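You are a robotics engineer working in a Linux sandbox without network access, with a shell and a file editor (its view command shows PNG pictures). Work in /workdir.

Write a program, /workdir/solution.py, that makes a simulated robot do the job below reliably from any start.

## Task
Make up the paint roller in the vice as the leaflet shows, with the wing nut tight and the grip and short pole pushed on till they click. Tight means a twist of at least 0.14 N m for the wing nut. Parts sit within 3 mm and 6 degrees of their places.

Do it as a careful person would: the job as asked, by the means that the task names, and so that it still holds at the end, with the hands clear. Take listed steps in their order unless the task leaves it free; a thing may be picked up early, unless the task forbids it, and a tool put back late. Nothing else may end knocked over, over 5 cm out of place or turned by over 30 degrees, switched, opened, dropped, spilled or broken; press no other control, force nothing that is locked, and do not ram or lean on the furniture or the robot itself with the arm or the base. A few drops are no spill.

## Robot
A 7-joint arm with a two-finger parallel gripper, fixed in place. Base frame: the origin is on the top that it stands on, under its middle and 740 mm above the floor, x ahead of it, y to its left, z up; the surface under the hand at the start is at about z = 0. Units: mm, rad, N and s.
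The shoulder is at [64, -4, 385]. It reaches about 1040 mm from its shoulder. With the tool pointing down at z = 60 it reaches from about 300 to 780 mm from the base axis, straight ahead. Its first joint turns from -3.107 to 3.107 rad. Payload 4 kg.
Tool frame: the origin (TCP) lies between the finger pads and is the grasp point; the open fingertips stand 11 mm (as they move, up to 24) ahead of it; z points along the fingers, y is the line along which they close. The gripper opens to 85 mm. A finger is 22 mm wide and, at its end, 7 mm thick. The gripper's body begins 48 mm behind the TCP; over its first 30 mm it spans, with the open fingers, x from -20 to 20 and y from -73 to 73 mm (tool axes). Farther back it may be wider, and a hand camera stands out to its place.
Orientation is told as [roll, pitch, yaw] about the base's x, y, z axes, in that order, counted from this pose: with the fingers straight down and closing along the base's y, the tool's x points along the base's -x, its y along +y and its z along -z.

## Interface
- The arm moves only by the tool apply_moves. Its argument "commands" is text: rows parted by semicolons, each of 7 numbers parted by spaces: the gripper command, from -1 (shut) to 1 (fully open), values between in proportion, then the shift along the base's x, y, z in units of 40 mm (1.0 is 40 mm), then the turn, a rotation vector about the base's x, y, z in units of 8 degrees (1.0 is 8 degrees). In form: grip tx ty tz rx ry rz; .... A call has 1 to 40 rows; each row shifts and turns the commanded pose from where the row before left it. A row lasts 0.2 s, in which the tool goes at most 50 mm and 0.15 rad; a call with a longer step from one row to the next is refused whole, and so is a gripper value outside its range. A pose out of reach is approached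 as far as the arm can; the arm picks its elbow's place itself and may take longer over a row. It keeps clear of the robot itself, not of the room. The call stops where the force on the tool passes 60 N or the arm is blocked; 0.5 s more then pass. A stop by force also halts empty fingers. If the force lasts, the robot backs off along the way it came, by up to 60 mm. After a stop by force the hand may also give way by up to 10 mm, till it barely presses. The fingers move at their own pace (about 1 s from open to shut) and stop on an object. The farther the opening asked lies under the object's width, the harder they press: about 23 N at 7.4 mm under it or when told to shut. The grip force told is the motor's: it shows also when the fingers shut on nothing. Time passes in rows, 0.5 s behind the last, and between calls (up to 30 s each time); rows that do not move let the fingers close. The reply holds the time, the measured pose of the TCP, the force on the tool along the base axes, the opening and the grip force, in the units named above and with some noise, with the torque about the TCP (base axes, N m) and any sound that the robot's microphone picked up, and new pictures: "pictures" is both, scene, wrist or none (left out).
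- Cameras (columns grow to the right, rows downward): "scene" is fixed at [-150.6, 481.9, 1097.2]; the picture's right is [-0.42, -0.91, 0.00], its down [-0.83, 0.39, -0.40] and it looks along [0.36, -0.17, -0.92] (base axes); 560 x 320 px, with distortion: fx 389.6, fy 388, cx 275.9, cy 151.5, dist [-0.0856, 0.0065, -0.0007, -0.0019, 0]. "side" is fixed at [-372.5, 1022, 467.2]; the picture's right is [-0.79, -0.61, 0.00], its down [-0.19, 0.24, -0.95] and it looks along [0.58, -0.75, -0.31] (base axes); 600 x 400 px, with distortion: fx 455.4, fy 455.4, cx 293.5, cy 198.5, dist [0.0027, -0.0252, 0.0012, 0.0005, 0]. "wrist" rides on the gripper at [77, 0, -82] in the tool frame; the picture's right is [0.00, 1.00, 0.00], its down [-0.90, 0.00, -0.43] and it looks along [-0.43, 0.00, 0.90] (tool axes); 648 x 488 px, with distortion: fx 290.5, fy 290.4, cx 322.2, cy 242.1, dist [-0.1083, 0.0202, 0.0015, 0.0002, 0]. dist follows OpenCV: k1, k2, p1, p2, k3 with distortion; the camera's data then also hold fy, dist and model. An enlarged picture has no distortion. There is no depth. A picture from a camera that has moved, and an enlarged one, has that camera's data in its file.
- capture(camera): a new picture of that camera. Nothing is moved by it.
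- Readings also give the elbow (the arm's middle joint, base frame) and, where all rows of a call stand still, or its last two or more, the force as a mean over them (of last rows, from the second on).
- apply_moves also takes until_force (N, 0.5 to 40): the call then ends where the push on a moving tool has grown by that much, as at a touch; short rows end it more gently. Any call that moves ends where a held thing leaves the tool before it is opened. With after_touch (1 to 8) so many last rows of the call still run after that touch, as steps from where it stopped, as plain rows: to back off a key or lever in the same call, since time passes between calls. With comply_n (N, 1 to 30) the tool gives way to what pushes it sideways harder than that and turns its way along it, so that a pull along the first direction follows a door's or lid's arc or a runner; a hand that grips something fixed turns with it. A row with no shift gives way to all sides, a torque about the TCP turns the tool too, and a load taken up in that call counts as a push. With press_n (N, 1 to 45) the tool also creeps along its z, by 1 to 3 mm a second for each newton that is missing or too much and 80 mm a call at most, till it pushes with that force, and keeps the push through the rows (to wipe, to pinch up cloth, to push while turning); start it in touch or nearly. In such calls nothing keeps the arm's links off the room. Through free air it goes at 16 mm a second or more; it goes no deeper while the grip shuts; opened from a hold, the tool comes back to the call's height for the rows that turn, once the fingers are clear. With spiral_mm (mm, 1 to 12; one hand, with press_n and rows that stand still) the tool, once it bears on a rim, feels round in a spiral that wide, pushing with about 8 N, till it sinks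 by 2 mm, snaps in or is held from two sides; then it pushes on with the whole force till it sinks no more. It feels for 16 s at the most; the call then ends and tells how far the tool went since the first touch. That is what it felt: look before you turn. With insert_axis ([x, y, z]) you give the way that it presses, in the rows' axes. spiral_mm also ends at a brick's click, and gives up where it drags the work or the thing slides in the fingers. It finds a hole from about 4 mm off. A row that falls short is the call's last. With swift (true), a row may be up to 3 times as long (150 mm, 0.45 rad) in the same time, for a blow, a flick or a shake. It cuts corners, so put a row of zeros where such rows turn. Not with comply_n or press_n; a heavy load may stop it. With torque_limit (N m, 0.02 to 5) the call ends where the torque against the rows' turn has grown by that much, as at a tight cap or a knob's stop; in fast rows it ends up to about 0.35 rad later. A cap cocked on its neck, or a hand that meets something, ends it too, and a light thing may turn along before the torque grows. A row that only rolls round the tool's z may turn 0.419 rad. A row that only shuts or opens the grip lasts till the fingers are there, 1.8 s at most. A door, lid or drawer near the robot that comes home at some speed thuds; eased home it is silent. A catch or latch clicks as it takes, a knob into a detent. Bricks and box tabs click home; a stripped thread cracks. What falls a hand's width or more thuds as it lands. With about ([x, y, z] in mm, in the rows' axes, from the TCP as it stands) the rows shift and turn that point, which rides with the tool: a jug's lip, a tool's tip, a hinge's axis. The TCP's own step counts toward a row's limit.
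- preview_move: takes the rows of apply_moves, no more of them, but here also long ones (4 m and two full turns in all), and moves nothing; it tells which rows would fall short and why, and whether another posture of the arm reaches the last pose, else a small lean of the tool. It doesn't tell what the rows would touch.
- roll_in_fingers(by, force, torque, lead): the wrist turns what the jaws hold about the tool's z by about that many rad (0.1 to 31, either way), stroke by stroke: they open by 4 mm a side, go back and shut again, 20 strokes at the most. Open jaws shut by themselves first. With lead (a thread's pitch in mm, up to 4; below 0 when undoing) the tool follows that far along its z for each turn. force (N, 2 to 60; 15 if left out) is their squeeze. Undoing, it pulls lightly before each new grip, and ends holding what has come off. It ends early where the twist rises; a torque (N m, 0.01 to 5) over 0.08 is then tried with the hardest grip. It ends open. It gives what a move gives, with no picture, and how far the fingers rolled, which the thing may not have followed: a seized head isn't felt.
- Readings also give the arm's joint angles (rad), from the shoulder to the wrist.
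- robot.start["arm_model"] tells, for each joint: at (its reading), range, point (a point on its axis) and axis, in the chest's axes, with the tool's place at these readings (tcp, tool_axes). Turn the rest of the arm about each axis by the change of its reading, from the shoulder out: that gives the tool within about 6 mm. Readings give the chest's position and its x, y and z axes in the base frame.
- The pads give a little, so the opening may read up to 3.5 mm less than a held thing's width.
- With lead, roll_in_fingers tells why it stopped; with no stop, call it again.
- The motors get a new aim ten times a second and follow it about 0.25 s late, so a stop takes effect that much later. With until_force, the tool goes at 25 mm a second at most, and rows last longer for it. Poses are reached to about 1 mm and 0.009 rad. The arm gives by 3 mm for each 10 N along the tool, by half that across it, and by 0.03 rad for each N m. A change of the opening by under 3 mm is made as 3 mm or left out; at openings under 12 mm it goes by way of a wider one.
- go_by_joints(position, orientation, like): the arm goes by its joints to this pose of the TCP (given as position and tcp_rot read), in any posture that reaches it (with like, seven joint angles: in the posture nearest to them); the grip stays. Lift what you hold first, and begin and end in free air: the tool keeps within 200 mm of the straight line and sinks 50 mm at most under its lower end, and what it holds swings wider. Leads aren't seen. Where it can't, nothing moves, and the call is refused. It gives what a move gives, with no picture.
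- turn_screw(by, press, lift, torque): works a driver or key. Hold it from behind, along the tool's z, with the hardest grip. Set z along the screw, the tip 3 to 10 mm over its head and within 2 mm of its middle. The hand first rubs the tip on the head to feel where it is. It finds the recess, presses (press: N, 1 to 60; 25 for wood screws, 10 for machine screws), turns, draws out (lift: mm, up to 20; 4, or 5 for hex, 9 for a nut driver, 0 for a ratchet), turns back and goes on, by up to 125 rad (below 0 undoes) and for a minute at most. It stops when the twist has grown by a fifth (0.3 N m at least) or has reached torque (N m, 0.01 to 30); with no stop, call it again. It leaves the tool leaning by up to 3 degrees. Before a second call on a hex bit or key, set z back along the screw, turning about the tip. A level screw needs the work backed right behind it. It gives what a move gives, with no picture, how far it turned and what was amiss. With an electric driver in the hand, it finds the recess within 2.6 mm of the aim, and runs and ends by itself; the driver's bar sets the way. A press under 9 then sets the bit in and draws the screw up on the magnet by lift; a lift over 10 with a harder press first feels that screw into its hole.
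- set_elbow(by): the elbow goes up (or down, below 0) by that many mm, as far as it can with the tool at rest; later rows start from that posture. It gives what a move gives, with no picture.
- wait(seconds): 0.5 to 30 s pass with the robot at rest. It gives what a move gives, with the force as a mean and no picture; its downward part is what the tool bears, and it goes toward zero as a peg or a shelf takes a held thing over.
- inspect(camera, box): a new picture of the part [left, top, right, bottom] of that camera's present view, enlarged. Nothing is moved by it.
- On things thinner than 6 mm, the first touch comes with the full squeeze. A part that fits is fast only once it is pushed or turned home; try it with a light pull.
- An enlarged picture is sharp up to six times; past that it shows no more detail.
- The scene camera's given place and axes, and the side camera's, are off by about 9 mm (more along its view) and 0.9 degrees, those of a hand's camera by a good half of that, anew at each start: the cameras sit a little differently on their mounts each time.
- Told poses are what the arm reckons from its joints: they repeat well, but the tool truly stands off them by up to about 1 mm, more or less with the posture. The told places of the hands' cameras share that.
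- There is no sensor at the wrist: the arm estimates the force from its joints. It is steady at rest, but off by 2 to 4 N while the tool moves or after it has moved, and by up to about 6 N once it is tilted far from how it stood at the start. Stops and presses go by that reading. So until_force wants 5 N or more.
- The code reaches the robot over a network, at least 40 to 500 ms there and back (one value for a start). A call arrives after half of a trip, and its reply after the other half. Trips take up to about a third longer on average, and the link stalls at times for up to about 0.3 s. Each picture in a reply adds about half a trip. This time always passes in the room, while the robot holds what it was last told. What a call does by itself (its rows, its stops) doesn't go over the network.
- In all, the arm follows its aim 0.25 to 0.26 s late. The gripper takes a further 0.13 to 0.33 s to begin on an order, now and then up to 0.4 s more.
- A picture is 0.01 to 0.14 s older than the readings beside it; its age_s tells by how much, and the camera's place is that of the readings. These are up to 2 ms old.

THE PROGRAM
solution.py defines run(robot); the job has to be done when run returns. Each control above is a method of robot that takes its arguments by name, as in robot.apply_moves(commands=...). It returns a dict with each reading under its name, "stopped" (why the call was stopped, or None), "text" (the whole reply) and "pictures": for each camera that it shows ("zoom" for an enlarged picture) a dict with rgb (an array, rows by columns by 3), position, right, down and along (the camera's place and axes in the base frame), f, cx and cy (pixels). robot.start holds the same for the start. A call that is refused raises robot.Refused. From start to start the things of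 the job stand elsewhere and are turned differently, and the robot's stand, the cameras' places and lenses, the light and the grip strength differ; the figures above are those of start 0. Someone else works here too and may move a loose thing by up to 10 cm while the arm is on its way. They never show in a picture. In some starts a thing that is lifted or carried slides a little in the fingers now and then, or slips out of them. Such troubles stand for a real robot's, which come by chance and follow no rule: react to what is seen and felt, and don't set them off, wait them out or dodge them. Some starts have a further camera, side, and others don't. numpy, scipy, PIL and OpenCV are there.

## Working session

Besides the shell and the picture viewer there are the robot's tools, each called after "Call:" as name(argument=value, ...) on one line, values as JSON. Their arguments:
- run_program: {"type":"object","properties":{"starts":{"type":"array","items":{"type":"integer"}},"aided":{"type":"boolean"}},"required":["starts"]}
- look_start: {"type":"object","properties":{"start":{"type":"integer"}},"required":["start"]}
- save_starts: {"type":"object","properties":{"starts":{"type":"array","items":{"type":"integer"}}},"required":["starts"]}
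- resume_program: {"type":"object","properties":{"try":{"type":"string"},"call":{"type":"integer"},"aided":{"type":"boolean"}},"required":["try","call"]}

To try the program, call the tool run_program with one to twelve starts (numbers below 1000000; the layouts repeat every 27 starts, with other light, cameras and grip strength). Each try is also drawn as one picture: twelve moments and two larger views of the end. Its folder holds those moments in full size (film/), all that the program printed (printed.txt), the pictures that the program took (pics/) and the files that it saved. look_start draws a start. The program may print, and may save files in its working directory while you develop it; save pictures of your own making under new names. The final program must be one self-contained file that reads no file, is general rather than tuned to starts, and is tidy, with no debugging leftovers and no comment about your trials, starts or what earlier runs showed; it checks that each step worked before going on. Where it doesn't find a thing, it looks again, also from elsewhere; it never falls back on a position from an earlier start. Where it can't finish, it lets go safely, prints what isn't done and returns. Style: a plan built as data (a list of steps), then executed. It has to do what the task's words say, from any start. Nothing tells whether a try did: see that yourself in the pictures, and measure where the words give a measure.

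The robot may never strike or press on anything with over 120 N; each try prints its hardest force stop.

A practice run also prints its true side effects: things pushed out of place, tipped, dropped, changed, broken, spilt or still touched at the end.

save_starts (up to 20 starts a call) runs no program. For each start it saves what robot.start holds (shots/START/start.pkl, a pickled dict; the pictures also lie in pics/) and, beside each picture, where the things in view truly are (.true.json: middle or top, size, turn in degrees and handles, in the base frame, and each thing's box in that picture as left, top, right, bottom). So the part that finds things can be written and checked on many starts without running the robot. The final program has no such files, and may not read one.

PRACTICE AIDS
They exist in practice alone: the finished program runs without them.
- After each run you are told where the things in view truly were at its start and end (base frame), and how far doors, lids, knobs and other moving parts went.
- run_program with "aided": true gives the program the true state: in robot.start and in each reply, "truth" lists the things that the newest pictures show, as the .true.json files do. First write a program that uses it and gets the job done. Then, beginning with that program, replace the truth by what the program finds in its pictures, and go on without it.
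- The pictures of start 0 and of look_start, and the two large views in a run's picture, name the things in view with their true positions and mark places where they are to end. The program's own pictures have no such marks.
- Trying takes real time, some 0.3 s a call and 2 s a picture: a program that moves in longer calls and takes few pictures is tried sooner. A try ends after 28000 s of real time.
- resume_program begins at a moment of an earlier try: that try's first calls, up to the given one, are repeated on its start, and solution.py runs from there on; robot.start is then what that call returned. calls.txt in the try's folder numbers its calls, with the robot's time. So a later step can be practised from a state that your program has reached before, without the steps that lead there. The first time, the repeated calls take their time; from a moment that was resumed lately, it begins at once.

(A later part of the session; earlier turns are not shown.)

```bash
cd /workdir && cat src/h_eyes.py src/i_scene.py src/j_grasp.py
```

```text
# ---------------------------------------------------------------- looking with the hand's camera

SIGHT = turn(0.14 * Y)
PAD = [(-10.75, -27), (10.75, -27), (10.75, 6.75), (7.5, 10), (-7.5, 10), (-10.75, 6.75)]
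OPEN_PADS = Body(tuple(Slab(PAD, *sorted((side * inner, side * outer)), frame_at(axes=LEVEL))
                       for side in (1, -1) for inner, outer in ((42.5, 43.87), (43.87, 49.24))), 1.5)
PADS_SEEM_NEARER = 0.76


class Eyes:
    """Takes the hand's camera to where it sees a place, and takes pictures."""

    def __init__(self, arm):
        self.arm, self.mount = arm, np.zeros(6)
        self.first = arm.robot.start["pictures"]["wrist"]
        self.places = [inverse(arm.measured) @ View(self.first).told]

    @property
    def camera(self):
        """The camera's told place in the tool's frame."""
        mean = np.mean(self.places, 0)
        return frame_at(mean[:3, 3], Rotation.from_matrix(mean[:3, :3]).as_matrix())

    def tool_at(self, view):
        return view.told @ inverse(self.camera)

    def view(self, picture):
        balls = hand_balls(self.arm.width)
        balls = balls[balls[:, 2] > -80]
        view = View(picture, self.mount, np.c_[out_of(self.arm.measured, balls[:, :3]), balls[:, 3] + 1])
        self.places.append(inverse(self.arm.measured) @ view.told)
        return view

    def picture(self):
        return self.view(self.arm.robot.capture(camera="wrist")["pictures"]["wrist"])

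    def pretend(self, rgb):
        """A view of these pixels from where the camera is now."""
        right, down, along, position = (self.arm.measured @ self.camera)[:3].T
        return View(dict(self.first, rgb=rgb, position=position, right=right, down=down, along=along), self.mount)

    def zoom(self, points, margin=6.0):
        """An enlarged picture of these points and the margin round them."""
        view = self.pretend(self.first["rgb"])
        size = vec(*view.rgb.shape[1::-1])
        pixels = np.clip(view.project(points), 0, size)
        low, high = pixels.min(0), pixels.max(0)
        border = margin * view.lens[0, 0] / length(points - view.eye).min()
        half = size / 2 * np.clip(((high - low + 2 * border) / size).max(), 1 / 6, 1)
        middle = np.clip((low + high) / 2, half, size - half)
        corners = np.r_[middle - half, middle + half].round().astype(int).tolist()
        return self.view(self.arm.robot.inspect(camera="wrist", box=corners)["pictures"]["zoom"])

    def calibrate(self, views, middle):
        """Find how the camera sits: across its sight from the marks in the top, along it from the open pads."""
        self.mount = calibrate(views, middle, [STAND, COLUMN])
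        view, tool = self.pretend(np.mean([view.rgb for view in views], 0)), self.arm.measured
        pads, score = fit(OPEN_PADS.at(tool), [view], (3, 3, 3, 0, 0, 0), (4, 2, 1, 0.7))
        if score > 0.5:
            self.mount[2] -= (pads.frame - tool)[:3, 3] @ view.frame[:3, 2] + PADS_SEEM_NEARER
        for view in views:
            view.remount(self.mount)

    def face(self, target, distance, tilt, side, azimuth=None, wanted=None, skip=()):
        """Look at the target from about this distance, tilt off the vertical and side; azimuth: the tool's own turn.

        wanted: points that no body but those in skip should hide."""
        arm, camera, options = self.arm, self.camera[:3, 3], []
        azimuths = around(8) + side if azimuth is None else azimuth + vec(0, 0.3, -0.3, 0.8, -0.8, np.pi)
        for farther, steeper, aside in itertools.product((0, 60, 140), (0, -0.25, 0.25), around(8)):
            toward = -UP * np.cos(tilt + steeper) - heading(side + aside) * np.sin(tilt + steeper)
            eye = target - toward * (distance + farther)
            cost = farther / 80 + 4 * abs(steeper) + 3 * abs(wrap(aside)) * np.sin(tilt)
            if wanted is not None:
                cost += 10 * hidden(eye, wanted, arm.bodies((*skip, "unknown", "clutter"))).mean()
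            for angle in azimuths:
                axes = axes_from(toward, heading(angle)) @ SIGHT
                turned = 1 + axes[2, 2] if azimuth is None else 2 * abs(wrap(angle - azimuth))
                options.append((cost + turned, [frame_at(eye - axes @ camera, axes)]))
        options.sort(key=lambda option: option[0])
        for first in range(0, len(options), 48):
            batch = options[first:first + 48]
            room = arm.hand_gap(np.array([way[0] for _, way in batch]), arm.balls())
            found = arm.choose([option for option, gap in zip(batch, room) if gap > 20], 0.6)
            if found:
                arm.travel(found)
                return arm.rows([], 2)
        raise Failed("there is no place to look from")


# ---------------------------------------------------------------- finding things

def unknown(height):
    """What may stand anywhere on the top, as long as it has not been seen."""
    return Body((box((-1500, 1500), (-1500, 1500), (0, height)),), frame=np.eye(4))


def blue_spots(views):
    """Places within reach where the views show the blue of the vice, the bluest first."""
    votes, spots = np.zeros((100, 100), np.float32), []
    for view in views:
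        red, green = view.tones[..., 1], view.tones[..., 2]
        pixels = np.argwhere((red < -0.1) & (red < 0.7 * green) & (green < 0))[:, ::-1]
        if len(pixels):
            points = view.on_level(pixels, 15)
            points = points[(length(points) < 850) & (STAND.distance(points, 60) > 60)]
            areas = (length(points - view.eye) / view.lens[0, 0]) ** 2
            votes += np.histogram2d(*points.T[:2], 100, [(-1000, 1000)] * 2, weights=areas)[0]
    for _ in range(3):
        cell = np.unravel_index(cv2.GaussianBlur(votes, (0, 0), 2).argmax(), votes.shape)
        near = np.argwhere(votes > 0)
        near = near[length(near - cell) < 4.5]
        if votes[tuple(near.T)].sum() > 800:
            spots.append(vec(*(np.average(near, 0, votes[tuple(near.T)]) * 20 - 990), 15))
        votes[tuple(near.T)] = 0
    return spots


def best_of(fits):
    return max(fits, key=lambda fitted: fitted[1])


class Scene:
    """Knows where things are; `things` (name: body) is what the arm keeps clear of."""

    def __init__(self, robot):
        self.things = {"unknown": unknown(270)}
        self.arm = Arm(robot, self.things)
        self.eyes = Eyes(self.arm)
        self.bench, self.mounted = None, []

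    def named(self, *names):
        return [self.things[name] for name in names if name in self.things]

    def others(self, *skip):
        """The bodies that may hide something."""
        return self.arm.bodies((*skip, "unknown", "clutter", "room"))

    def set_bench(self, bench):
        self.bench = bench
        self.things.update(vice=VICE.at(bench), wire=WIRE.at(bench), room=ROOM.at(bench))

    def find_vice(self):
        places = blue_spots([View(picture) for picture in self.arm.robot.start["pictures"].values()])
        places += [450 * heading(bearing(self.arm.measured[:3, 3]) + angle) for angle in (0, 0.6, -0.6)]
        clamped = Body(VICE.solids + WIRE.solids, 6.0)
        for place in places:
            self.eyes.face(place, 450, 0.1, bearing(-place))
            for spot in blue_spots([self.eyes.picture()]):
                view = self.eyes.zoom(spot[None], 170)
                body, score = best_of(fit(clamped.at(frame_at(spot * (1, 1, 0), turn(angle * UP)) @ frame_at((0, 40, 0))),
                                          [view], (15, 15, 8, 0, 0, 0.2), (14, 10, 7, 5, 3, 2, 1.5)) for angle in around(24))
                note("vice", spot, body.frame[:3, 3], score)
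                if score > 0.37:
                    return self.set_bench(shifted(body.frame, -body.frame[2, 3] * UP))
        raise Failed("the vice is not to be seen")

    def look_over(self, count, spread=(50, 200), turned=0.0):
        """Pictures of the whole top from above, from all sides."""
        views, yaw = [], bearing(self.bench[:, 0])
        for number, angle in enumerate(around(count) + turned):
            target = out_of(self.bench, vec(20, 10, 0) + heading(angle) * (*spread, 0))
            self.eyes.face(target, 480 + 50 * (number % 2), 0.25, yaw + 2 * angle, yaw + angle)
            views.append(self.eyes.picture())
        return views

    def survey(self):
        """Learn how the camera sits, and where the vice, the leaflet and the loose parts are."""
        views = self.look_over(10)
        self.eyes.calibrate(views, out_of(self.bench, (0, 50, 0)))
        clamped = Body(VICE.solids + WIRE.solids, 6.0)
        body, score = best_of(fit(clamped.at(self.bench @ frame_at(shift)), views, (10, 10, 2, 0, 0, 0.05), (12, 8, 5, 3, 2, 1))
                              for shift in [(0, 0, 0)] + [10 * heading(angle) for angle in around(6)])
        note("bench", body.frame[:3, 3], score, self.eyes.mount)
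        if score < 0.33:
            raise Failed("the vice does not show where it was seen first")
        self.set_bench(body.frame)
        face, score = best_of(fit(LEAFLET_FACE.at(self.bench @ frame_at((145, along, 0))), views, (15, 15, 0, 0, 0, 0.04),
                                  (20, 14, 10, 6, 4, 2), tint=(0.2, 1.5, 1.5)) for along in range(-260, -70, 20))
        note("leaflet", into(self.bench, face.frame[:3, 3]), score)
        self.things["leaflet"] = LEAFLET.at(face.frame)
        self.take_stock(views)

    def take_stock(self, views):
        """Find the loose parts, and what else stands about."""
        loose = [part for part in PARTS if part not in self.mounted]
        for part in loose:
            self.things.pop(part.name, None)
        self.things["unknown"] = unknown(160)
        try:
            top = Map(views, self.bench, [STAND, COLUMN, *self.named("vice", "room", "leaflet")])
            for part in loose:
                self.find(part, top)
            self.things["clutter"] = top.clutter(self.known())
        finally:
            del self.things["unknown"]
        hubs = [hub.name for hub in (LOWER_HUB, UPPER_HUB) if hub in loose and hub.name in self.things]
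        self.things.update(zip(hubs, sorted(self.named(*hubs), key=lambda hub: -hub.frame[2, 2])))

    def known(self):
        return [body for name, body in self.things.items() if name not in ("unknown", "clutter", "room")]

    def find(self, part, top):
        """Look closely at the likeliest places for a part, till one shows it."""
        guesses, places, best = top.guesses(part, self.known()), [], (None, 0.0)
        while guesses and len(places) < 10:
            match, guess = guesses[0]
            near = [length((other.middle - guess.middle)[:2]) < (100 if part.mark else 22) for _, other in guesses]
            rivals = [other for (alike, other), close in zip(guesses, near) if close and alike > 0.6 * match][:32]
            guesses = [other for other, close in zip(guesses, near) if not close]
            if match > 0.25:
                score = best_of(fit(rival, top.views, (5, 5, 0, 0, 0, 0.1), (8, 5, 3), top.fixtures) for rival in rivals[:3])[1]
                places.append((match + score - length(guess.middle - self.bench[:3, 3]) / 2500, rivals))
        for _, rivals in sorted(places, key=lambda place: -place[0])[:6]:
            best = best_of([best, self.examine(part, rivals)])
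            if best[1] > 0.42:
                break
        if best[1] > 0.33:
            self.things[part.name] = best[0]
            if part.cradles and best[0].middle[2] > 24 and abs(best[0].frame[2, 2]) < 0.05:
                self.things.setdefault(part.name + " cradles", cradles_at(part.cradles).at(best[0].frame))

    def examine(self, part, rivals):
        """The rival that fits best in enlarged pictures from two sides, and how well."""
        points, views = np.concatenate([skin(rival)[::4, :3] for rival in rivals[:6]]), []
        middle, axis = points.mean(0), rivals[0].frame[:3, 2]
        side = bearing(np.cross(axis, UP)) if part.cradles else bearing(-middle) + np.pi / 2
        for aside in (0, np.pi):
            try:
                self.eyes.face(middle, 330, 0.3, side + aside, wanted=points[::1 + len(points) // 30])
            except Failed:
                continue
            views.append(self.eyes.zoom(points, 14))
            fits = [fit(rival, views, (6, 6, 0, 0, 0, 0.15), (10, 7, 4, 2.5, 1.5, 1), self.others()) for rival in rivals]
            if best_of(fits)[1] < 0.2:
                break
        if not views:
            return None, 0.0
        body = best_of(fits)[0]
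        slides = (0, -7, 7, -14, 14) if part.cradles else (0,)
        body, score = best_of(fit(body.at(body.frame @ frame_at(slide * UP)), views, (4, 4, 0, 0, 0, 0.1),
                                  (6, 4, 2.5, 1.5, 1), self.others()) for slide in slides)
        note("examine", part.name, body.middle, body.frame[:3, 2], score, sorted(round(f[1], 2) for f in fits)[::-1][:6])
        show(views, body)
        return body, score

    def measure_wire(self):
        """Fix the axle and the shank in close pictures from several sides."""
        views, yaw = [], bearing(self.bench[:, 0])
        tip = out_of(self.bench, [(0, 0, AXLE_TIP - back) for back in (0, 15, 30)])
        shank = out_of(self.bench, [(0, -along, SHANK_HEIGHT) for along in (100, 125, SHANK_TIP)])
        for points, tilt, side in ((tip, 0.7, 1.0), (tip, 0.7, 3.1), (tip, 0.7, 5.2), (shank, 0.6, np.pi), (shank, 0.5, 0)):
            self.eyes.face(points.mean(0), 170, tilt, yaw + side, wanted=points, skip=["wire"])
            views.append(self.eyes.zoom(points, 10))
        rods, score = fit(Body((AXLE, SHANK), 1.5, self.bench), views, (2, 2, 1.5, 0.002, 0.002, 0.01), (3, 2, 1, 0.7, 0.5),
                          self.others("wire"))
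        note("wire", rods.frame[:3, 3], out_of(rods.frame, (0, 0, AXLE_TIP)), out_of(rods.frame, (0, -SHANK_TIP, 148)), score)
        show(views, rods)
        if score < 0.3:
            raise Failed("the roller's wire does not show where it should be")
        self.set_bench(rods.frame)

    def confirm(self, part):
        """Look from where the hand is whether a part still lies where it was seen.

        Gives the move from there to here, and whether the part has rolled onto one of its wings."""
        body = self.things[part.name]
        view = self.eyes.zoom(skin(body)[:, :3], 10)
        rolls = (0, WING_ROLL, -WING_ROLL) if part.winged and abs(body.frame[2, 2]) < 0.5 else (0,)
        found, score, roll = best_of((*fit(body.at(spun(body.frame, roll)), [view], (3, 3, 0.3, 0, 0, 0.05),
                                           (6, 4, 2.5, 1.5, 1), self.others(part.name)), roll) for roll in rolls)
        note("confirm", part.name, found.middle, found.middle - body.middle, roll, score)
        show([view], found)
        if score < 0.3 or length(found.middle - body.middle) > 5:
            del self.things[part.name]
            raise Failed(f"the {part.name} is no longer where it was seen")
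        return spun(found.frame, -roll) @ inverse(body.frame), roll != 0

    def off_seat(self, part, frame):
        """How far a part at this frame is from its seat: along its rod, and aside."""
        offset = into(self.bench, frame[:3, 3]) - part.seat[:3, 3]
        return offset @ part.out, length(np.cross(offset, part.out))

    def way_off_rod(self, part, frame=None):
        """The shift that takes a part off its rod; None if it is not on it."""
        if frame is None and part.name not in self.things:
            return None
        along, aside = self.off_seat(part, self.things[part.name].frame if frame is None else frame)
        if aside > 18 or not -10 < along < part.run:
            return None
        return self.bench[:3, :3] @ part.out * (part.run + 15 - along)

    def look_at_rod(self, part, attempt):
        """Look for a part on its rod, from another side at each attempt; gives how far it is from its seat."""
        seat, out = self.bench @ part.seat, self.bench[:3, :3] @ part.out
        offs = (-6, 0, 6, 12) if part.winged else np.arange(0, min(part.run, 45) if attempt else 22, 7)
        points, others = skin(part.body.at(seat))[:, :3], self.others(part.name)
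        if part.clicks:
            tilt, side = 0.2 + 0.3 * (attempt % 2), bearing(self.bench[:, 0]) + np.pi * (1 + attempt // 2)
        else:
            tilt, side = 0.9, bearing(-seat[:3, 3]) + 1.0 - 2.0 * attempt
        self.things.setdefault(part.name, part.body.at(seat))
        self.eyes.face(points.mean(0), 160 + 0.6 * np.ptp(points, axis=0).max(), tilt, side,
                       wanted=points[::1 + len(points) // 30], skip=[part.name])
        view = self.eyes.zoom(np.r_[points, points + out * offs[-1] * (attempt > 0)], 16)
        about = shifted(seat, part.body.at(seat).middle - seat[:3, 3])
        body, score = best_of(fit(part.body.at(spun(shifted(seat, off * out), angle)), [view], (1, 1, 3, 0.01, 0.01, 0.15),
                                  (5, 3, 2, 1.2, 1), others, about)
                              for off in offs for angle in around(24)[:12 if part.winged else 1])
        note("seat", part.name, into(seat, body.frame[:3, 3]), body.frame[:3, 2], score)
        show([view], body)
        if score < 0.33:
            del self.things[part.name]
            return np.inf
        self.things[part.name] = body
        return self.off_seat(part, body.frame)[0]


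# ---------------------------------------------------------------- planning how to hold and to mount a part

CLEAR = 1.2
WIDER = 12.0
LEAD_IN = 20.0


@dataclass(frozen=True, eq=False)
class Grasp:
    """The tool's frame in the part's frame, and the part's width between the pads."""
    tool: np.ndarray
    width: float
    cost: float


def grasps(hold, axes, bodies):
    """Places for the pads on a hold, with the tool at these axes and clear of the bodies; best first."""
    tip, balls = fingertip(hold.width), hand_balls(hold.width + 3)
    across, depth = np.array(list(itertools.product((0, 2, -2, 4, -4, 6, -6, 8, -8), (2, 3, 4, 5, 6, 8, 10, 13, 16)))).T
    middles = np.stack([across, 0 * depth, tip - depth], 1)
    line = middles[:, None] + np.linspace(-0.5, 0.5, 25)[:, None] * (hold.end - hold.start) * axes[2]
    inside = np.minimum(11 - np.abs(line[..., 0]), 18.5 - np.abs(line[..., 2] - tip + 18.5))
    covered = np.clip(inside / 2.5, 0, 1).mean(1) * (hold.end - hold.start)
    costs = hold.cost + 8 / np.maximum(covered, 0.1) + 0.03 * np.abs(across) + 0.02 * np.abs(depth - 13)
    tools = frame_at((hold.start + hold.end) / 2 * UP - middles @ axes.T, axes)
    good = (covered > 2.5) & (gaps(out_of(tools, balls[:, :3]), balls[:, 3], bodies) > 0.85)
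    return [Grasp(tools[k], hold.width, costs[k]) for k in np.argsort(costs) if good[k]]


def tilt_cost(tools):
    """Tools that point down and close level are liked best."""
    return 2 * (1 + tools[..., 2, 2]) + 4 * tools[..., 2, 1] ** 2


def tight_cost(room):
    return 0.08 * np.maximum(5 - room, 0) ** 2


class Planner:
    """Finds routes for the hand."""

    def __init__(self, scene):
        self.scene, self.arm = scene, scene.arm

    def room_along(self, starts, ends, balls, skip=()):
        """The gaps round balls on the tool, step by step, along straight ways of about one length."""
        count = 2 + int(length(ends[0, :3, 3] - starts[0, :3, 3]) / 8)
        frames = np.linspace(starts, ends, count, axis=1).reshape(-1, 4, 4)
        return self.arm.hand_gap(frames, balls, skip).reshape(-1, count)

    def holdings(self, part):
        """The grasps that the top leaves free: (least cost, grasp, the tool's frames for it)."""
        lying_at, seat = self.scene.things[part.name].frame, inverse(self.scene.bench @ part.seat)
        near = [part.body.at(np.eye(4))] + [body.at(seat @ body.frame)
                                            for body in self.scene.named(*(other.name for other in self.scene.mounted))]
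        frames = [lying_at] + ([] if part.reverse is None else [lying_at @ part.reverse])
        frames = np.concatenate([spun(frame, around(2 if part.winged else 36)) for frame in frames])
        for hold, lean in itertools.product(part.holds, around(36)):
            axes, balls = turn(np.pi / 2 * UP) @ turn(lean * Y) @ TOOL_DOWN, hand_balls(hold.width)
            rises = frames[:, 2, :3] @ axes
            left = frames[(rises[:, 2] < -0.45) & (np.abs(rises[:, 1]) < 0.55)]
            for grasp in grasps(hold, axes, near) if len(left) else []:
                tools = left @ grasp.tool
                free = lowest(tools, balls) > CLEAR
                if free.any():
                    yield grasp.cost + tilt_cost(tools[free]).min(), grasp, tools[free]
                left = left[~free]

    def reaching(self, part, grasp, tools, costs=0.0):
        """The best route to take a part at one of these frames of the tool: above, near, there, raised, away.

        Between above and near it may step aside, round what hangs over the part."""
        hand, load = hand_balls(grasp.width + WIDER), skin(part.body.at(inverse(grasp.tool)))
        rises = (out_of(tools, load[:, :3])[..., 2].max(1) - lowest(tools, hand) + 4)[:, None]
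        sides, off_rod = tools[:, :3, 1], self.scene.way_off_rod(part)
        nears, raised = shifted(tools, rises * unit(UP - sides * sides[:, 2:])), shifted(tools, rises * UP)
        room, costs = self.room_along(nears, tools, hand).min(1), costs + grasp.cost + tilt_cost(tools)
        options, left = [], np.flatnonzero(room > 0)
        for aside in [0 * X] + [30 * heading(angle) for angle in around(8)]:
            if not len(left):
                break
            aboves = shifted(nears[left], 35 * UP + aside)
            upper = self.room_along(aboves, nears[left], hand).min(1)
            if aside.any():
                upper = np.minimum(upper, self.room_along(aboves, raised[left], load, [part.name]).min(1) - 2)
            leaving = [raised[left], aboves] if off_rod is None else [shifted(tools[left], off_rod)] * 2
            ways = np.stack([aboves, nears[left], tools[left], *leaving], 1)
            dearer = tight_cost(np.minimum(room[left], upper)) + 0.3 * aside.any()
            options += zip((costs[left] + dearer)[upper > 0], ways[upper > 0])
            left = left[upper < np.minimum(room[left], 4)]
        return self.arm.choose(options)

    def mounting(self, part, grasp):
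        """The best route that brings a held part onto its rod: before the rod, home or as near as can be, away."""
        out, lead = self.scene.bench[:3, :3] @ part.out, part.run + LEAD_IN
        homes = spun(self.scene.bench @ part.seat, around(24)) @ grasp.tool
        starts, hand, needed = shifted(homes, lead * out), hand_balls(grasp.width + WIDER), 4.0 if part.slide else 0.0
        room = np.minimum.accumulate(self.room_along(starts, homes, hand), 1)
        reached = (room > needed).sum(1) - 1
        short = lead * (1 - reached / (room.shape[1] - 1))
        ends = shifted(homes, short[:, None] * out)
        ways = np.stack([starts, ends, shifted(ends, -80 * ends[:, :3, 2])], 1)
        least = np.minimum(room[np.arange(len(room)), reached], self.room_along(ends, ways[:, 2], hand).min(1))
        costs = tilt_cost(homes) + tight_cost(least) + 0.05 * short
        good = (least > needed) & (short <= part.slide)
        return self.arm.choose(zip(costs[good], ways[good]))

    def fetching(self, part, dearest):
        """The best grasp for taking a part and mounting it, and the route to take it by.

        Where mounting costs more than `dearest`, the part is to be put down and taken anew."""
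        best, least = None, np.inf
        for floor, grasp, tools in sorted(self.holdings(part), key=lambda holding: holding[0]):
            seated = 0.7 + tilt_cost(spun(self.scene.bench @ part.seat, around(24)) @ grasp.tool).min()
            taking = floor + seated + 0.7 < least and self.reaching(part, grasp, tools)
            if taking and taking.cost + seated < least:
                mounting = self.mounting(part, grasp)
                cost = taking.cost + (mounting.cost if mounting and mounting.cost < dearest else dearest + 3)
                if cost < least:
                    best, least = (grasp, taking), cost
        if not best:
            raise Failed(f"the hand cannot get at the {part.name}")
        return best

    def putting_down(self, part, grasp, was):
        """The best route to put a held part down: back in its cradles, or on a free spot, lying as handily as can be."""
        if part.name + " cradles" in self.scene.things and was[2, 3] > 24 and self.scene.way_off_rod(part, was) is None:
            return self.reaching(part, grasp, was[None] @ grasp.tool)
        spots = out_of(self.scene.bench, [(x, y, 0) for x in range(-260, 120, 30) for y in range(-300, 260, 30)]) * (1, 1, 0)
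        room = np.min([body.distance(spots + 12 * UP, 200) for body in self.arm.bodies()] + [np.full(len(spots), 200)], 0)
        costs = np.abs(length(spots) - 520) / 150 - room / 25
        best, ends = np.argsort(costs)[:4], [np.eye(4)] + ([] if part.reverse is None else [part.reverse])
        for rest in part.rests[:1] if part.cradles else part.rests:
            holds = np.concatenate([spun(rest @ end, around(2)) @ grasp.tool for end in ends])
            hold = holds[tilt_cost(holds).argmin()]
            tools = frame_at(spots[best, None], turn(np.outer(around(12), UP))).reshape(-1, 4, 4) @ hold
            route = hold[2, 2] < -0.45 and self.reaching(part, grasp, tools, np.repeat(costs[best], 12))
            if route:
                return route
        return None
```

```bash
cd /workdir && cat src/k_work.py src/z_plan.py dev/tail_common.py dev/build.py dev/rep.py dev/st.py dev/sv.py dev/shw.py dev/opt.py dev/lib.py
```

```text
# ---------------------------------------------------------------- the work

TOUCH = 6.0
SEARCH = [0 * X] * 2 + [radius * heading(angle) for radius, count in ((1.5, 6), (3, 10)) for angle in around(count)]
NUT_HOME = 232.0
NUT_BOSS = Grasp(frame_at(28 * UP, TOOL_DOWN), 14.0, 0.0)


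class Job:
    """The steps of the job. Each raises Failed where it did not work, and can be begun again after recover()."""

    def __init__(self, robot):
        self.scene = Scene(robot)
        self.arm, self.eyes, self.things = self.scene.arm, self.scene.eyes, self.scene.things
        self.planner, self.attempt = Planner(self.scene), 0
        self.part = self.grasp = self.was = self.aside = None
        self.way_out, self.clicked = [], set()

    def hold(self, part, grasp):
        self.part, self.grasp = part, grasp
        self.arm.load = part.body.at(inverse(grasp.tool))

    def expect_hold(self):
        if abs(self.arm.width - self.grasp.width) > 4:
            raise Failed(f"the {self.part.name} is not in the fingers as it was")

    def let_go(self, frame):
        """Leave the held part, which is at this frame, and draw back."""
        self.arm.relax()
        self.arm.set_opening(max(self.arm.width, self.grasp.width) + WIDER)
        self.things[self.part.name] = self.part.body.at(frame)
        self.grasp = self.arm.load = None
        self.draw_back()

    def draw_back(self):
        """Follow the way out, whose last frame is the nearest, into free air."""
        while self.way_out:
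            self.arm.move(self.way_out.pop(), 6.0)

    def lower(self, *frames):
        """Come down gently through these frames; a touch short of one is a failure."""
        arm = self.arm
        for frame in frames:
            self.way_out.append(arm.aim)
            rest = 6 * unit((frame - arm.aim)[:3, 3]) * (frame is frames[-1])
            for _ in range(3):
                if arm.feel(shifted(frame, -rest), TOUCH, 3.0) and rest.any():
                    arm.steer(shifted(frame, -rest))
                    arm.feel(shifted(arm.aim, rest), TOUCH, 1.5)
                if length(arm.measured[:3, 3] - frame[:3, 3]) < 2.5:
                    break
            else:
                raise Failed("something is in the hand's way")

    def level_nut(self, nut, near):
        """Roll the nut, which lies on one wing, level: with a fingertip on each wing."""
        tip = out_of(near, (-np.clip(80 * near[2, 0], -8, 8), 0, fingertip(22)))
        pressing = shifted(near, out_of(nut, 11 * UP) - UP - tip)
        self.arm.set_opening(22)
        self.lower(near, shifted(pressing, 12 * UP))
        for _ in range(3):
            self.arm.feel(pressing, TOUCH, 1.0)
            note("level", (self.arm.measured - pressing)[:3, 3], self.arm.force)
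            if (self.arm.measured - pressing)[2, 3] < 3.8:
                break
        self.arm.move(shifted(pressing, 8 * UP), 1.5)
        self.draw_back()

    def take(self, part, dearest):
        arm, (grasp, route) = self.arm, self.planner.fetching(part, dearest)
        note("take", part.name, inverse(grasp.tool)[:3, 2:].T, (route.way[0] - route.way[2])[:3, 3], route.cost)
        arm.set_opening(grasp.width + WIDER)
        arm.travel(route)
        for _ in range(3):
            arm.rows([], 2)
            moved, rolled = self.scene.confirm(part)
            above, near, there, raised, away = moved @ route.way
            if not rolled:
                break
            self.level_nut(moved @ self.things[part.name].frame, near)
            arm.set_opening(grasp.width + WIDER)
        else:
            raise Failed(f"the {part.name} does not stay level")
        arm.move(above)
        self.lower(near, there)
        arm.set_opening(0)
        note("shut", self.arm.width, into(there, self.arm.measured[:3, 3]), self.arm.force)
        if abs(arm.width - grasp.width) > 4:
            arm.set_opening(max(arm.width, grasp.width) + WIDER)
            self.draw_back()
            del self.things[part.name]
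            raise Failed(f"the fingers did not shut on the {part.name}")
        del self.things[part.name]
        self.hold(part, grasp)
        self.was, self.way_out = there @ inverse(grasp.tool), [away, raised]
        self.draw_back()
        self.expect_hold()

    def look_in_hand(self):
        """See how the part lies in the fingers, and how far aside its rod is; tells whether the part lay as thought."""
        self.arm.rows([], 2)
        self.expect_hold()
        part, load, bench = self.part, self.arm.load, self.scene.bench
        mouth = out_of(bench @ part.seat, (0, 0, 0)) + bench[:3, :3] @ part.out * part.run
        view = self.eyes.zoom(np.r_[out_of(self.arm.measured, skin(load)[:, :3]), [mouth]], 12)
        tool = self.eyes.tool_at(view)
        pads, others = tool @ frame_at((0, 0, fingertip(self.grasp.width) - 8)), self.scene.others()
        thought, roll = inverse(pads) @ tool @ load.frame, 0.08 if part.winged else 0.01
        body, score = None, 0.0
        for slips in ([0 * X], [far * heading(angle) for far in (5, 10) for angle in around(8)] + [UP, -UP]):
            starts = [load.at(pads @ frame_at((x, 0, z), turn(0.25 * pitch * Y)) @ thought) for x, z, pitch in slips]
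            body, score = best_of([(body, score)] + [fit(start, [view], (2, 0.5, 2, roll, 0.07, roll), (5, 3, 2, 1.2, 0.8),
                                                         others, pads) for start in starts])
            if score > 0.6:
                break
        change = inverse(pads) @ body.frame @ inverse(thought)
        rod = self.things[GRIP.name] if part is POLE else Body((SHANK if part is GRIP else AXLE,), 1.0, bench)
        seen, clear = fit(rod, [view], (2, 0, 0, 0, 0, 0), (3, 2, 1), [body, *self.scene.others("wire", GRIP.name)], view.frame)
        self.aside = (seen.frame - rod.frame)[:3, 3] * (clear > 0.35)
        note("in hand", self.part.name, change[:3, 3], np.degrees(turn_between(np.eye(3), change[:3, :3])), self.aside, round(clear, 2), score)
        show([view], body, seen)
        if score < 0.3:
            raise Failed(f"the {part.name} does not show in the fingers as it should")
        self.hold(part, replace(self.grasp, tool=inverse(body.frame) @ tool))
        return length(change[:3, 3]) + 30 * length(turn_between(np.eye(3), change[:3, :3])) < 4

    def bring(self, part, dearest):
        """Carry the held part before its rod; gives the way on from there, as the part's frames."""
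        for _ in range(3):
            route = self.planner.mounting(part, self.grasp)
            if not route or route.cost > dearest:
                raise Failed(f"the {part.name} cannot be mounted as it is held")
            way = route.way @ self.arm.load.frame
            note("bring", route.cost, way[1][:3, 3])
            self.arm.travel(route)
            if self.look_in_hand():
                return way
        raise Failed(f"the {part.name} keeps moving in the fingers")

    def press_on(self, home, out):
        """Lead the held part along its rod, giving way to chamfers, till it gets no farther; gives how far from home."""
        arm, ahead = self.arm, [np.inf, np.inf, np.inf]
        while True:
            ahead.append((arm.measured @ arm.load.frame - home)[:3, 3] @ out)
            note("   press", ahead[-1], arm.force, into(home, (arm.measured @ arm.load.frame)[:3, 3]))
            if ahead[-1] < 1 or ahead[-1] > ahead[-3] - 0.4:
                return ahead[-1]
            arm.feel(shifted(arm.aim, -(ahead[-1] + 1.5) * out), TOUCH, 1.5)
            self.expect_hold()

    def thread(self, part, home):
        """Lead the held part along its rod to this frame; where it catches, feel round for the way on."""
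        arm, out = self.arm, self.scene.bench[:3, :3] @ part.out
        ahead = part.run + 6 - (home - self.scene.bench @ part.seat)[:3, 3] @ out
        for offset in SEARCH:
            arm.steer(shifted(home, ahead * out + self.aside + home[:3, :3] @ offset) @ self.grasp.tool)
            ahead = self.press_on(home, out)
            note("thread", offset, ahead)
            if ahead < 3.5:
                return
            ahead += 6
            arm.move(shifted(arm.aim, 6 * out), 2.0)
            self.look_in_hand()
        raise Failed(f"the {part.name} does not go onto its rod")

    def click(self, part):
        """Push the held part on till it clicks."""
        arm, out = self.arm, self.scene.bench[:3, :3] @ part.out
        for _ in range(16):
            if "snap" in arm.heard or "click" in arm.heard:
                return self.clicked.add(part)
            arm.move(shifted(arm.aim, -1.5 * out))
            note("push", arm.force, arm.measured[:3, 3])
        raise Failed(f"the {part.name} does not click")

    def sits(self, part):
        """Look whether a part is in its place."""
        off = self.scene.look_at_rod(part, self.attempt)
        if abs(off) < 3 and (part in self.clicked or not part.clicks):
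            self.scene.mounted.append(part)
        return part in self.scene.mounted

    def mount(self, part):
        """Fetch a part from wherever it is now, and put it in its place."""
        scene, dearest = self.scene, 6.0 + self.attempt
        if self.part is part and (part.name not in self.things or scene.way_off_rod(part) is not None) and self.sits(part):
            return
        if part.name not in self.things:
            scene.take_stock(scene.look_over(6, turned=0.4 * self.attempt))
        if part.name not in self.things:
            raise Failed(f"the {part.name} is not to be found")
        self.take(part, dearest)
        self.clicked.discard(part)
        start, home, away = self.bring(part, dearest) @ self.grasp.tool
        self.way_out, self.arm.heard = [start], ""
        self.thread(part, home @ self.arm.load.frame)
        if part.clicks:
            self.click(part)
        self.way_out = [away]
        self.let_go(scene.bench @ part.seat)
        if not self.sits(part):
            raise Failed(f"the {part.name} does not sit in its place")

    def tighten(self):
        """Turn the wing nut down by half turns, till it stops."""
        arm, axle = self.arm, self.scene.bench
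        if self.attempt and self.scene.look_at_rod(NUT, self.attempt) == np.inf:
            raise Failed("the wing nut does not show on the axle")
        nut = into(axle, self.things[NUT.name].frame[:3, 3])[2]
        wings = bearing(self.things[NUT.name].frame[:, 0]) - bearing(axle[:, 0])
        tools = spun(axle @ frame_at(nut * UP), wings + vec(0, np.pi)) @ NUT_BOSS.tool
        route = arm.choose((0, [shifted(tool, 60 * UP), tool, spun(tool, np.pi / 2), spun(tool, np.pi)]) for tool in tools)
        if not route:
            raise Failed("the hand cannot get at the wing nut")
        arm.set_opening(48)
        arm.travel(route)
        self.lower(route.way[1])
        start = arm.aim
        for stroke in range(20):
            start = shifted(start, -0.5 * UP * (nut - 0.5 * stroke > NUT_HOME))
            arm.set_opening(0)
            if abs(arm.width - NUT_BOSS.width) > 4:
                raise Failed("the wing nut is not between the fingers")
            tight = self.twist(start)
            arm.relax()
            arm.set_opening(48)
            if tight:
                self.way_out = [shifted(arm.aim, 60 * UP)]
                self.draw_back()
                break
            arm.rows(spun(start, np.linspace(np.pi, 0, 10)))
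            arm.expect_arrival()
        else:
            raise Failed("the wing nut does not get tight")
        if abs(NUT.seat[2, 3] + self.scene.look_at_rod(NUT, self.attempt) - NUT_HOME) > 3:
            raise Failed("the wing nut is not down on the hub")

    def twist(self, start):
        """Half a turn clockwise from this frame of the tool; tells whether the nut came tight on the way."""
        arm = self.arm
        free = arm.reply["wrist_torque"][2]
        for _ in range(6):
            done = np.arccos(np.clip(arm.aim[:3, 0] @ start[:3, 0], -1, 1))
            if arm.rows(spun(start, np.arange(np.pi, done, -0.05)[::-1]), torque_limit=0.3):
                note("stroke", arm.reply["wrist_torque"][2] - free, arm.force)
                return False
            for _ in range(8):
                arm.rows([spun(arm.aim, 0.025)])
                note("nip", arm.reply["wrist_torque"][2] - free, arm.width)
                if arm.reply["wrist_torque"][2] - free > 0.55:
                    return True
        raise Failed("the wing nut does not turn freely")

    def put_down(self):
        route = self.planner.putting_down(self.part, self.grasp, self.was)
        if not route:
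            raise Failed(f"there is no place to put the {self.part.name} down")
        above, near, there, raised, _ = route.way
        self.arm.travel(route)
        self.lower(raised)
        for _ in range(2):
            self.arm.feel(shifted(there, -2 * UP), TOUCH, 1.5)
        self.way_out.append(near)
        self.let_go(there @ self.arm.load.frame)

    def recover(self):
        """Get into free air with empty fingers."""
        if self.arm.width < (9 if self.way_out else 2):
            self.grasp = self.arm.load = None
        if self.grasp is None and self.arm.opening == 0:
            self.arm.set_opening(self.arm.width + 34)
        self.draw_back()
        if self.grasp:
            self.put_down()

    def withdraw(self):
        """Take the hand well up, clear of everything."""
        self.arm.set_opening(85)
        place = self.arm.robot.start["position"] if self.scene.bench is None else self.scene.bench[:3, 3]
        self.eyes.face(vec(*place[:2], 100), 450, 0.1, bearing(-vec(*place)))


# ---------------------------------------------------------------- the plan

@dataclass(frozen=True)
class Step:
    words: str
    do: callable
    attempts: int = 6


PLAN = [
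    Step("find the vice", lambda job: job.scene.find_vice(), 2),
    Step("find the parts", lambda job: job.scene.survey(), 3),
    Step("measure the roller's wire", lambda job: job.scene.measure_wire(), 2),
    Step("put the spacer on the axle", lambda job: job.mount(SPACER)),
    Step("put the lower hub on the axle", lambda job: job.mount(LOWER_HUB)),
    Step("put the sleeve on the lower hub", lambda job: job.mount(SLEEVE)),
    Step("put the upper hub in the sleeve", lambda job: job.mount(UPPER_HUB)),
    Step("put the wing nut on the axle", lambda job: job.mount(NUT)),
    Step("tighten the wing nut", Job.tighten),
    Step("push the grip on till it clicks", lambda job: job.mount(GRIP)),
    Step("push the pole in till it clicks", lambda job: job.mount(POLE)),
]
LAST_STEP = Step("let go and take the hand clear", Job.withdraw, 3)


def carry_out(step, job):
    """Try a step till it has worked; tells whether it has."""
    for job.attempt in range(step.attempts):
        try:
            job.recover()
            step.do(job)
            return True
        except (Failed, ValueError, IndexError, cv2.error) as trouble:
            note(traceback.format_exc() if not isinstance(trouble, Failed) else "")
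            print(f"Trouble, trying to {step.words}: {trouble}.")
    return False


def run(robot):
    job = Job(robot)
    left = list(itertools.dropwhile(lambda step: carry_out(step, job), PLAN))
    if not carry_out(LAST_STEP, job):
        left.append(LAST_STEP)
    print("Not done: " + "; ".join(step.words for step in left) + "." if left else "The roller is made up.")


# ---- development only
import time, pickle, base64, traceback, builtins
np.set_printoptions(precision=2, suppress=True, linewidth=220)
T0 = time.time(); SHOWN = [0]; CALLS = [0]; NOTED = [None]; LOG = open('log.txt', 'w')
def note(*things):
    NOTED[0] = [t for t in things if isinstance(t, (str, float))]
    builtins.print(f"[{time.time()-T0:.0f}s c{CALLS[0]}]", *[round(float(t), 2) if isinstance(t, (float, np.floating)) else str(t).replace('\n', '') for t in things], file=LOG, flush=True)
def print(*things):
    builtins.print(*things); note(*things)
def show(views, *bodies):
    ims = []
    for v in views:
        im = v.rgb[:, :, ::-1].copy()
        for b in bodies:
            p, d = b.edges(v.eye); sh = v.shows(p, [b])
            for u in v.project(p[sh]): cv2.circle(im, (int(u[0]*16), int(u[1]*16)), 20, (0, 255, 0), -1, cv2.LINE_AA, 4)
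        ims.append(cv2.resize(im, (648, 488)))
    SHOWN[0] += 1
    cv2.imwrite(f"show{SHOWN[0]:03d}.jpg", np.hstack(ims))
    pickle.dump(dict(views=[dict(rgb=v.rgb, frame=v.frame, lens=v.lens, dist=v.dist, hand=v.hand) for v in views], frame=bodies[0].frame, name=NOTED[0], tool=JOB[0].arm.measured, things={k: b.frame for k, b in JOB[0].things.items()}, truth=JOB[0].arm.robot.now, load=JOB[0].arm.load and JOB[0].arm.load.frame), open(f"show{SHOWN[0]:03d}.pkl", "wb"))
    word = {'spacer': 'spacer', 'lower hub': 'hub', 'upper hub': 'hub', 'sleeve': 'sleeve', 'wing nut': 'nut', 'grip': 'grip', 'pole': 'pole'}.get(NOTED[0][1] if len(NOTED[0]) > 1 else '', '?')
    builtins.print("          show", SHOWN[0], bodies[0].middle, [(t['centre'], t['yaw'], t['tilt']) for t in JOB[0].arm.robot.now if word in t['name'] and length(vec(*t['centre']) - bodies[0].middle) < 40], file=LOG, flush=True)
class Spy:
    def __init__(s, robot): s.r = robot; s.start = robot.start; s.Refused = robot.Refused; s.now = []
    def __getattr__(s, name):
        f = getattr(s.r, name)
        def call(**kw):
            r = f(**kw)
            CALLS[0] += name != 'preview_move'
            if r.get('pictures'): s.now = r.get('truth') or []
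            if r.get('stopped') or r.get('heard'): note('   ', name, (r.get('stopped') or '')[:70], r.get('heard'), r.get('position'), r.get('contact_force'))
            return r
        return call
JOB = [None]; STATE = None
KNOWN = dict(vice=VICE, wire=WIRE, room=ROOM, leaflet=LEAFLET, **{p.name: p.body for p in PARTS}, **{p.name + ' cradles': cradles_at(p.cradles) for p in PARTS if p.cradles})
def dump(job, number):
    st = dict(job.arm.robot.start); st['pictures'] = {'wrist': dict(st['pictures']['wrist'], rgb=None)}
    pickle.dump(dict(start=st, number=number, calls=CALLS[0], bench=job.scene.bench, mounted=[p.name for p in job.scene.mounted], mount=job.eyes.mount, places=job.eyes.places,
                     things={k: b.frame if k in KNOWN else [(s.outline, s.high[2]) for s in b.solids] for k, b in job.things.items()}, aim=job.arm.aim, opening=job.arm.opening), open(f'state{number}.pkl', 'wb'))
real_carry_out = carry_out
def carry_out(step, job):
    number = (PLAN + [LAST_STEP]).index(step)
    if STATE and number < STATE['number'] or number >= STOP: return True
    dump(job, number); note('==== step', number, step.words, 't', job.arm.reply['t'])
    return real_carry_out(step, job)
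RealJob, real_run, STOP = Job, run, 99
def Job(robot):
    if STATE:
        now = robot.start; robot.start = STATE['start']; robot.start['pictures']['wrist']['rgb'] = np.zeros((488, 648, 3), np.uint8)
    job = JOB[0] = RealJob(robot)
    if STATE:
        CALLS[0] = STATE['calls']; job.arm.reply = now if 'position' in now else robot.r.wait(seconds=0.5); CALLS[0] += 'position' not in now
        job.arm.aim, job.arm.opening = STATE['aim'], STATE['opening']; job.things.clear()
        job.things.update({k: KNOWN[k].at(f) if k in KNOWN else Body(tuple(Slab(o, 0, h) for o, h in f), frame=np.eye(4)) for k, f in STATE['things'].items()})
        job.scene.bench, job.scene.mounted = STATE['bench'], [p for n in STATE['mounted'] for p in PARTS if p.name == n]
        job.eyes.mount, job.eyes.places = STATE['mount'], STATE['places']
    return job
def run(robot):
    try: real_run(Spy(robot))
    except Exception: note(traceback.format_exc()); raise
    note('end t', JOB[0].arm.reply['t'])
"""build.py [RUN STEP [STOP]] | final"""
import sys,glob,pickle,base64,re
src=''.join(open(f).read() for f in sorted(glob.glob('/workdir/src/*.py')))
if sys.argv[1:]==['final']:
    src=''.join(l for l in src.splitlines(True) if not re.match(r'\s*(note|show)\(',l))
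else:
    src+=open('/workdir/dev/tail_common.py').read()
    if len(sys.argv)>2:
        raw=open(f'/workdir/runs/{sys.argv[1]}/state{sys.argv[2]}.pkl','rb').read()
        src+=f'STATE = pickle.loads(base64.b64decode({base64.b64encode(raw)!r}))\n'; print('call',pickle.loads(raw)['calls'])
    if len(sys.argv)>3: src+=f'STOP = {sys.argv[3]}\n'
open('/workdir/solution.py','w').write(src); compile(src,'s','exec')
"""rep.py RUN: a short report of each try of a run"""
import sys,glob,re
for d in sorted(glob.glob(f'/workdir/runs/{sys.argv[1]}_start*'),key=lambda d:int(d.split('start')[1])):
    L=open(d+'/log.txt').read().splitlines(); out=[]; last=lambda l:float(re.findall(r'-?[\d.]+',l)[-1])
    ex=[l for l in L if '] examine' in l]; th=[l for l in L if '] thread' in l]
    low=lambda w:min([last(l) for l in L if '] '+w in l] or [9])
    steps=[]; 
    for l in L:
        if '==== step' in l: steps.append(0)
        if '] thread' in l: steps[-1]+=1
    print(d.split('/')[-1],L[-1][:40],'examines',len(ex),'threads',[s for s in steps if s],'min confirm',low('confirm'),'hand',low('in hand'),'seat',low('seat'),'nip',[l.split()[3] for l in L if '] nip' in l][-1:])
    for l in L:
        if re.search(r'Trouble|Not done|refused|Traceback|Error|thud|pop|level|crack|force on the tool passed|blocked',l): print('     ',l[:190])
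exec(open('dev/opt.py').read())
def note(*a): print(*a)
def show(*a): pass
class Fake:
    def __init__(s,st): s.start=st
KNOWN = dict(vice=VICE, wire=WIRE, room=ROOM, leaflet=LEAFLET, **{p.name: p.body for p in PARTS}, **{p.name + ' cradles': cradles_at(p.cradles) for p in PARTS if p.cradles})
def state(run,n):
    S=pickle.load(open(f'runs/{run}/state{n}.pkl','rb')); S['start']['pictures']['wrist']['rgb']=np.zeros((488,648,3),np.uint8)
    job=Job(Fake(S['start'])); job.things.clear()
    job.things.update({k: KNOWN[k].at(f) if k in KNOWN else Body(tuple(Slab(o, 0, h) for o, h in f), frame=np.eye(4)) for k, f in S['things'].items()})
    job.scene.bench, job.scene.mounted = S['bench'], [p for n in S['mounted'] for p in PARTS if p.name == n]
    job.eyes.mount, job.eyes.places = S['mount'], S['places']
    return job
def plot(job,out='/workdir/pics/m.png',extra=()):
    im=np.full((1000,1000,3),255,np.uint8); o=job.scene.bench[:3,3]
    for k,b in [*job.things.items(),('stand',STAND),*extra]:
        if k=='room' or not b.solids: continue
        for p in replace(b,step=2.).edges(b.frame[:3,3]+5000*UP)[0]:
            cv2.circle(im,(int(500+p[0]-o[0]),int(500-p[1]+o[1])),1,(0,0,255) if k=='clutter' else (0,0,0),-1)
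    if out: cv2.imwrite(out,im)
    return im
lean=lambda g:round(np.degrees(np.arctan2(-g.tool[0,2],-g.tool[2,2])))
exec(open('dev/st.py').read())
import os
def note(*a): pass
def survey(run,first=None,count=10,n=2):
    """job at state n, and the look-over views"""
    job=state(run,n); cam=job.eyes.camera
    first=pickle.load(open(f'runs/{run}/state1.pkl','rb'))['calls'] if first is None else first
    fs=[f for f in sorted(glob.glob(f'runs/{run}/pics/*_wrist.png')) if int(os.path.basename(f)[:3])>first][:count]
    V=[]
    for f in fs:
        v=View(load(f),job.eyes.mount); b=hand_balls(85); b=b[b[:,2]>-80]
        v.hand=np.c_[out_of(v.told@inverse(cam),b[:,:3]),b[:,3]+1]; V.append(v)
    return job,V
def topmap(job,V): return Map(V,job.scene.bench,[STAND,COLUMN,*job.scene.named('vice','room','leaflet')])
def tone_im(t):
    l,a,b=t[...,0],t[...,1],t[...,2]; g=l-(a-b)/3; 
    return np.clip(np.exp(np.stack([g-b,g,g+a],-1))*150,0,255).astype(np.uint8)
import sys,cv2,numpy as np
run=sys.argv[1]; w=int(sys.argv[2]); ims=[]
for k in sys.argv[3:]:
    i=cv2.imread(f'/workdir/runs/{run}/show{int(k):03d}.jpg') if k[0]!='p' else cv2.resize(cv2.imread(__import__('glob').glob(f'/workdir/runs/{run}/pics/{int(k[1:]):03d}_*.png')[0]),(648,488))
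    for j in range(0,i.shape[1],648):
        t=cv2.resize(i[:,j:j+648],(w,w*3//4),interpolation=cv2.INTER_AREA); cv2.putText(t,k,(4,20),0,0.7,(255,255,0),2); ims.append(t)
n=min(len(ims),1950//w)
while len(ims)%n: ims.append(ims[0]*0)
cv2.imwrite('/workdir/pics/m.png',np.vstack([np.hstack(ims[i:i+n]) for i in range(0,len(ims),n)]))
exec(open('dev/lib.py').read())
def loadshow(f):
    d=pickle.load(open(f,'rb')); V=[]
    for v in d['views']:
        T=v['frame']; K=v['lens']
        V.append(View(dict(rgb=v['rgb'],position=T[:3,3],right=T[:3,0],down=T[:3,1],along=T[:3,2],f=K[0,0],fy=K[1,1],cx=K[0,2]+.5,cy=K[1,2]+.5,dist=v['dist']),hand=v['hand']))
    return d['name'],V,d['frame']
def sets(word,least,pat='runs/020_*/show*.pkl'):
    out=[]
    for f in sorted(glob.glob(pat)):
        n=pickle.load(open(f,'rb'))['name']
        if any(word in x for x in n if isinstance(x,str)) and [x for x in n if isinstance(x,float)][-1]>least: out.append(loadshow(f)[1:])
    return out
def tune(make,p,S,steps=(.5,.25,.12),loose=(1,1,1,.01,.01,.01),reach=(1.5,1,.7)):
    p=np.array(p,float); F=[f for _,f in S]
    def ev(p):
        r=[fit(make(p).at(f),V,loose,reach) for (V,_),f in zip(S,F)]
        return np.mean([s for _,s in r]),[b.frame for b,_ in r]
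    best,F=ev(p); print('start',best)
    for st in steps:
        for rep in range(2):
            for i in range(len(p)):
                for sg in (1,-1):
                    q=p.copy(); q[i]+=sg*st; r,G=ev(q)
                    if r>best+1e-3: p,best=q,r; break
            best,F=ev(p)
        print(p.round(2).tolist(),round(best,3),flush=True)
    print([make(p).at(f).middle.round(1).tolist() for f in F])
    return p,F
import sys,glob,json,pickle,time
src=''.join(open(f).read() for f in sorted(glob.glob('/workdir/src/*.py')))
exec(compile(src,'all','exec'))
np.set_printoptions(precision=2,suppress=True,linewidth=200)
def load(f):
    d=json.load(open(f[:-4]+'.json')); d['rgb']=cv2.imread(f)[:,:,::-1].copy(); return d
def overlay(v,bodies,others=(),s=1):
    im=cv2.resize(v.rgb[:,:,::-1].copy(),None,fx=s,fy=s,interpolation=cv2.INTER_CUBIC)
    for b in bodies:
        p,d=b.edges(v.eye); sh=v.shows(p,[b,*others])
        for u in (v.project(p[sh])+.5)*s-.5: cv2.circle(im,(int(u[0]*16),int(u[1]*16)),20,(0,255,0),-1,cv2.LINE_AA,4)
    return im
def sheet(ims,n,w,out='/workdir/pics/m.png'):
    h=int(w*ims[0].shape[0]/ims[0].shape[1]); ims=[cv2.resize(i,(w,h),interpolation=cv2.INTER_AREA) for i in ims]
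    while len(ims)%n: ims.append(ims[0]*0)
    cv2.imwrite(out,np.vstack([np.hstack(ims[i:i+n]) for i in range(0,len(ims),n)]))
def views_of(f):
    d=pickle.load(open(f,'rb')); out=[]
    for v in d['views']:
        T=v['told']; K=v['lens']
        out.append(View(dict(rgb=v['rgb'],position=T[:3,3],right=T[:3,0],down=T[:3,1],along=T[:3,2],f=K[0,0],fy=K[1,1],cx=K[0,2],cy=K[1,2],dist=v['dist']),hand=v['hand']))
    return d,out
SURV={int(f.split('start')[1].split('/')[0]):f for f in sorted(glob.glob('/workdir/runs/*/survey.pkl'))}
```

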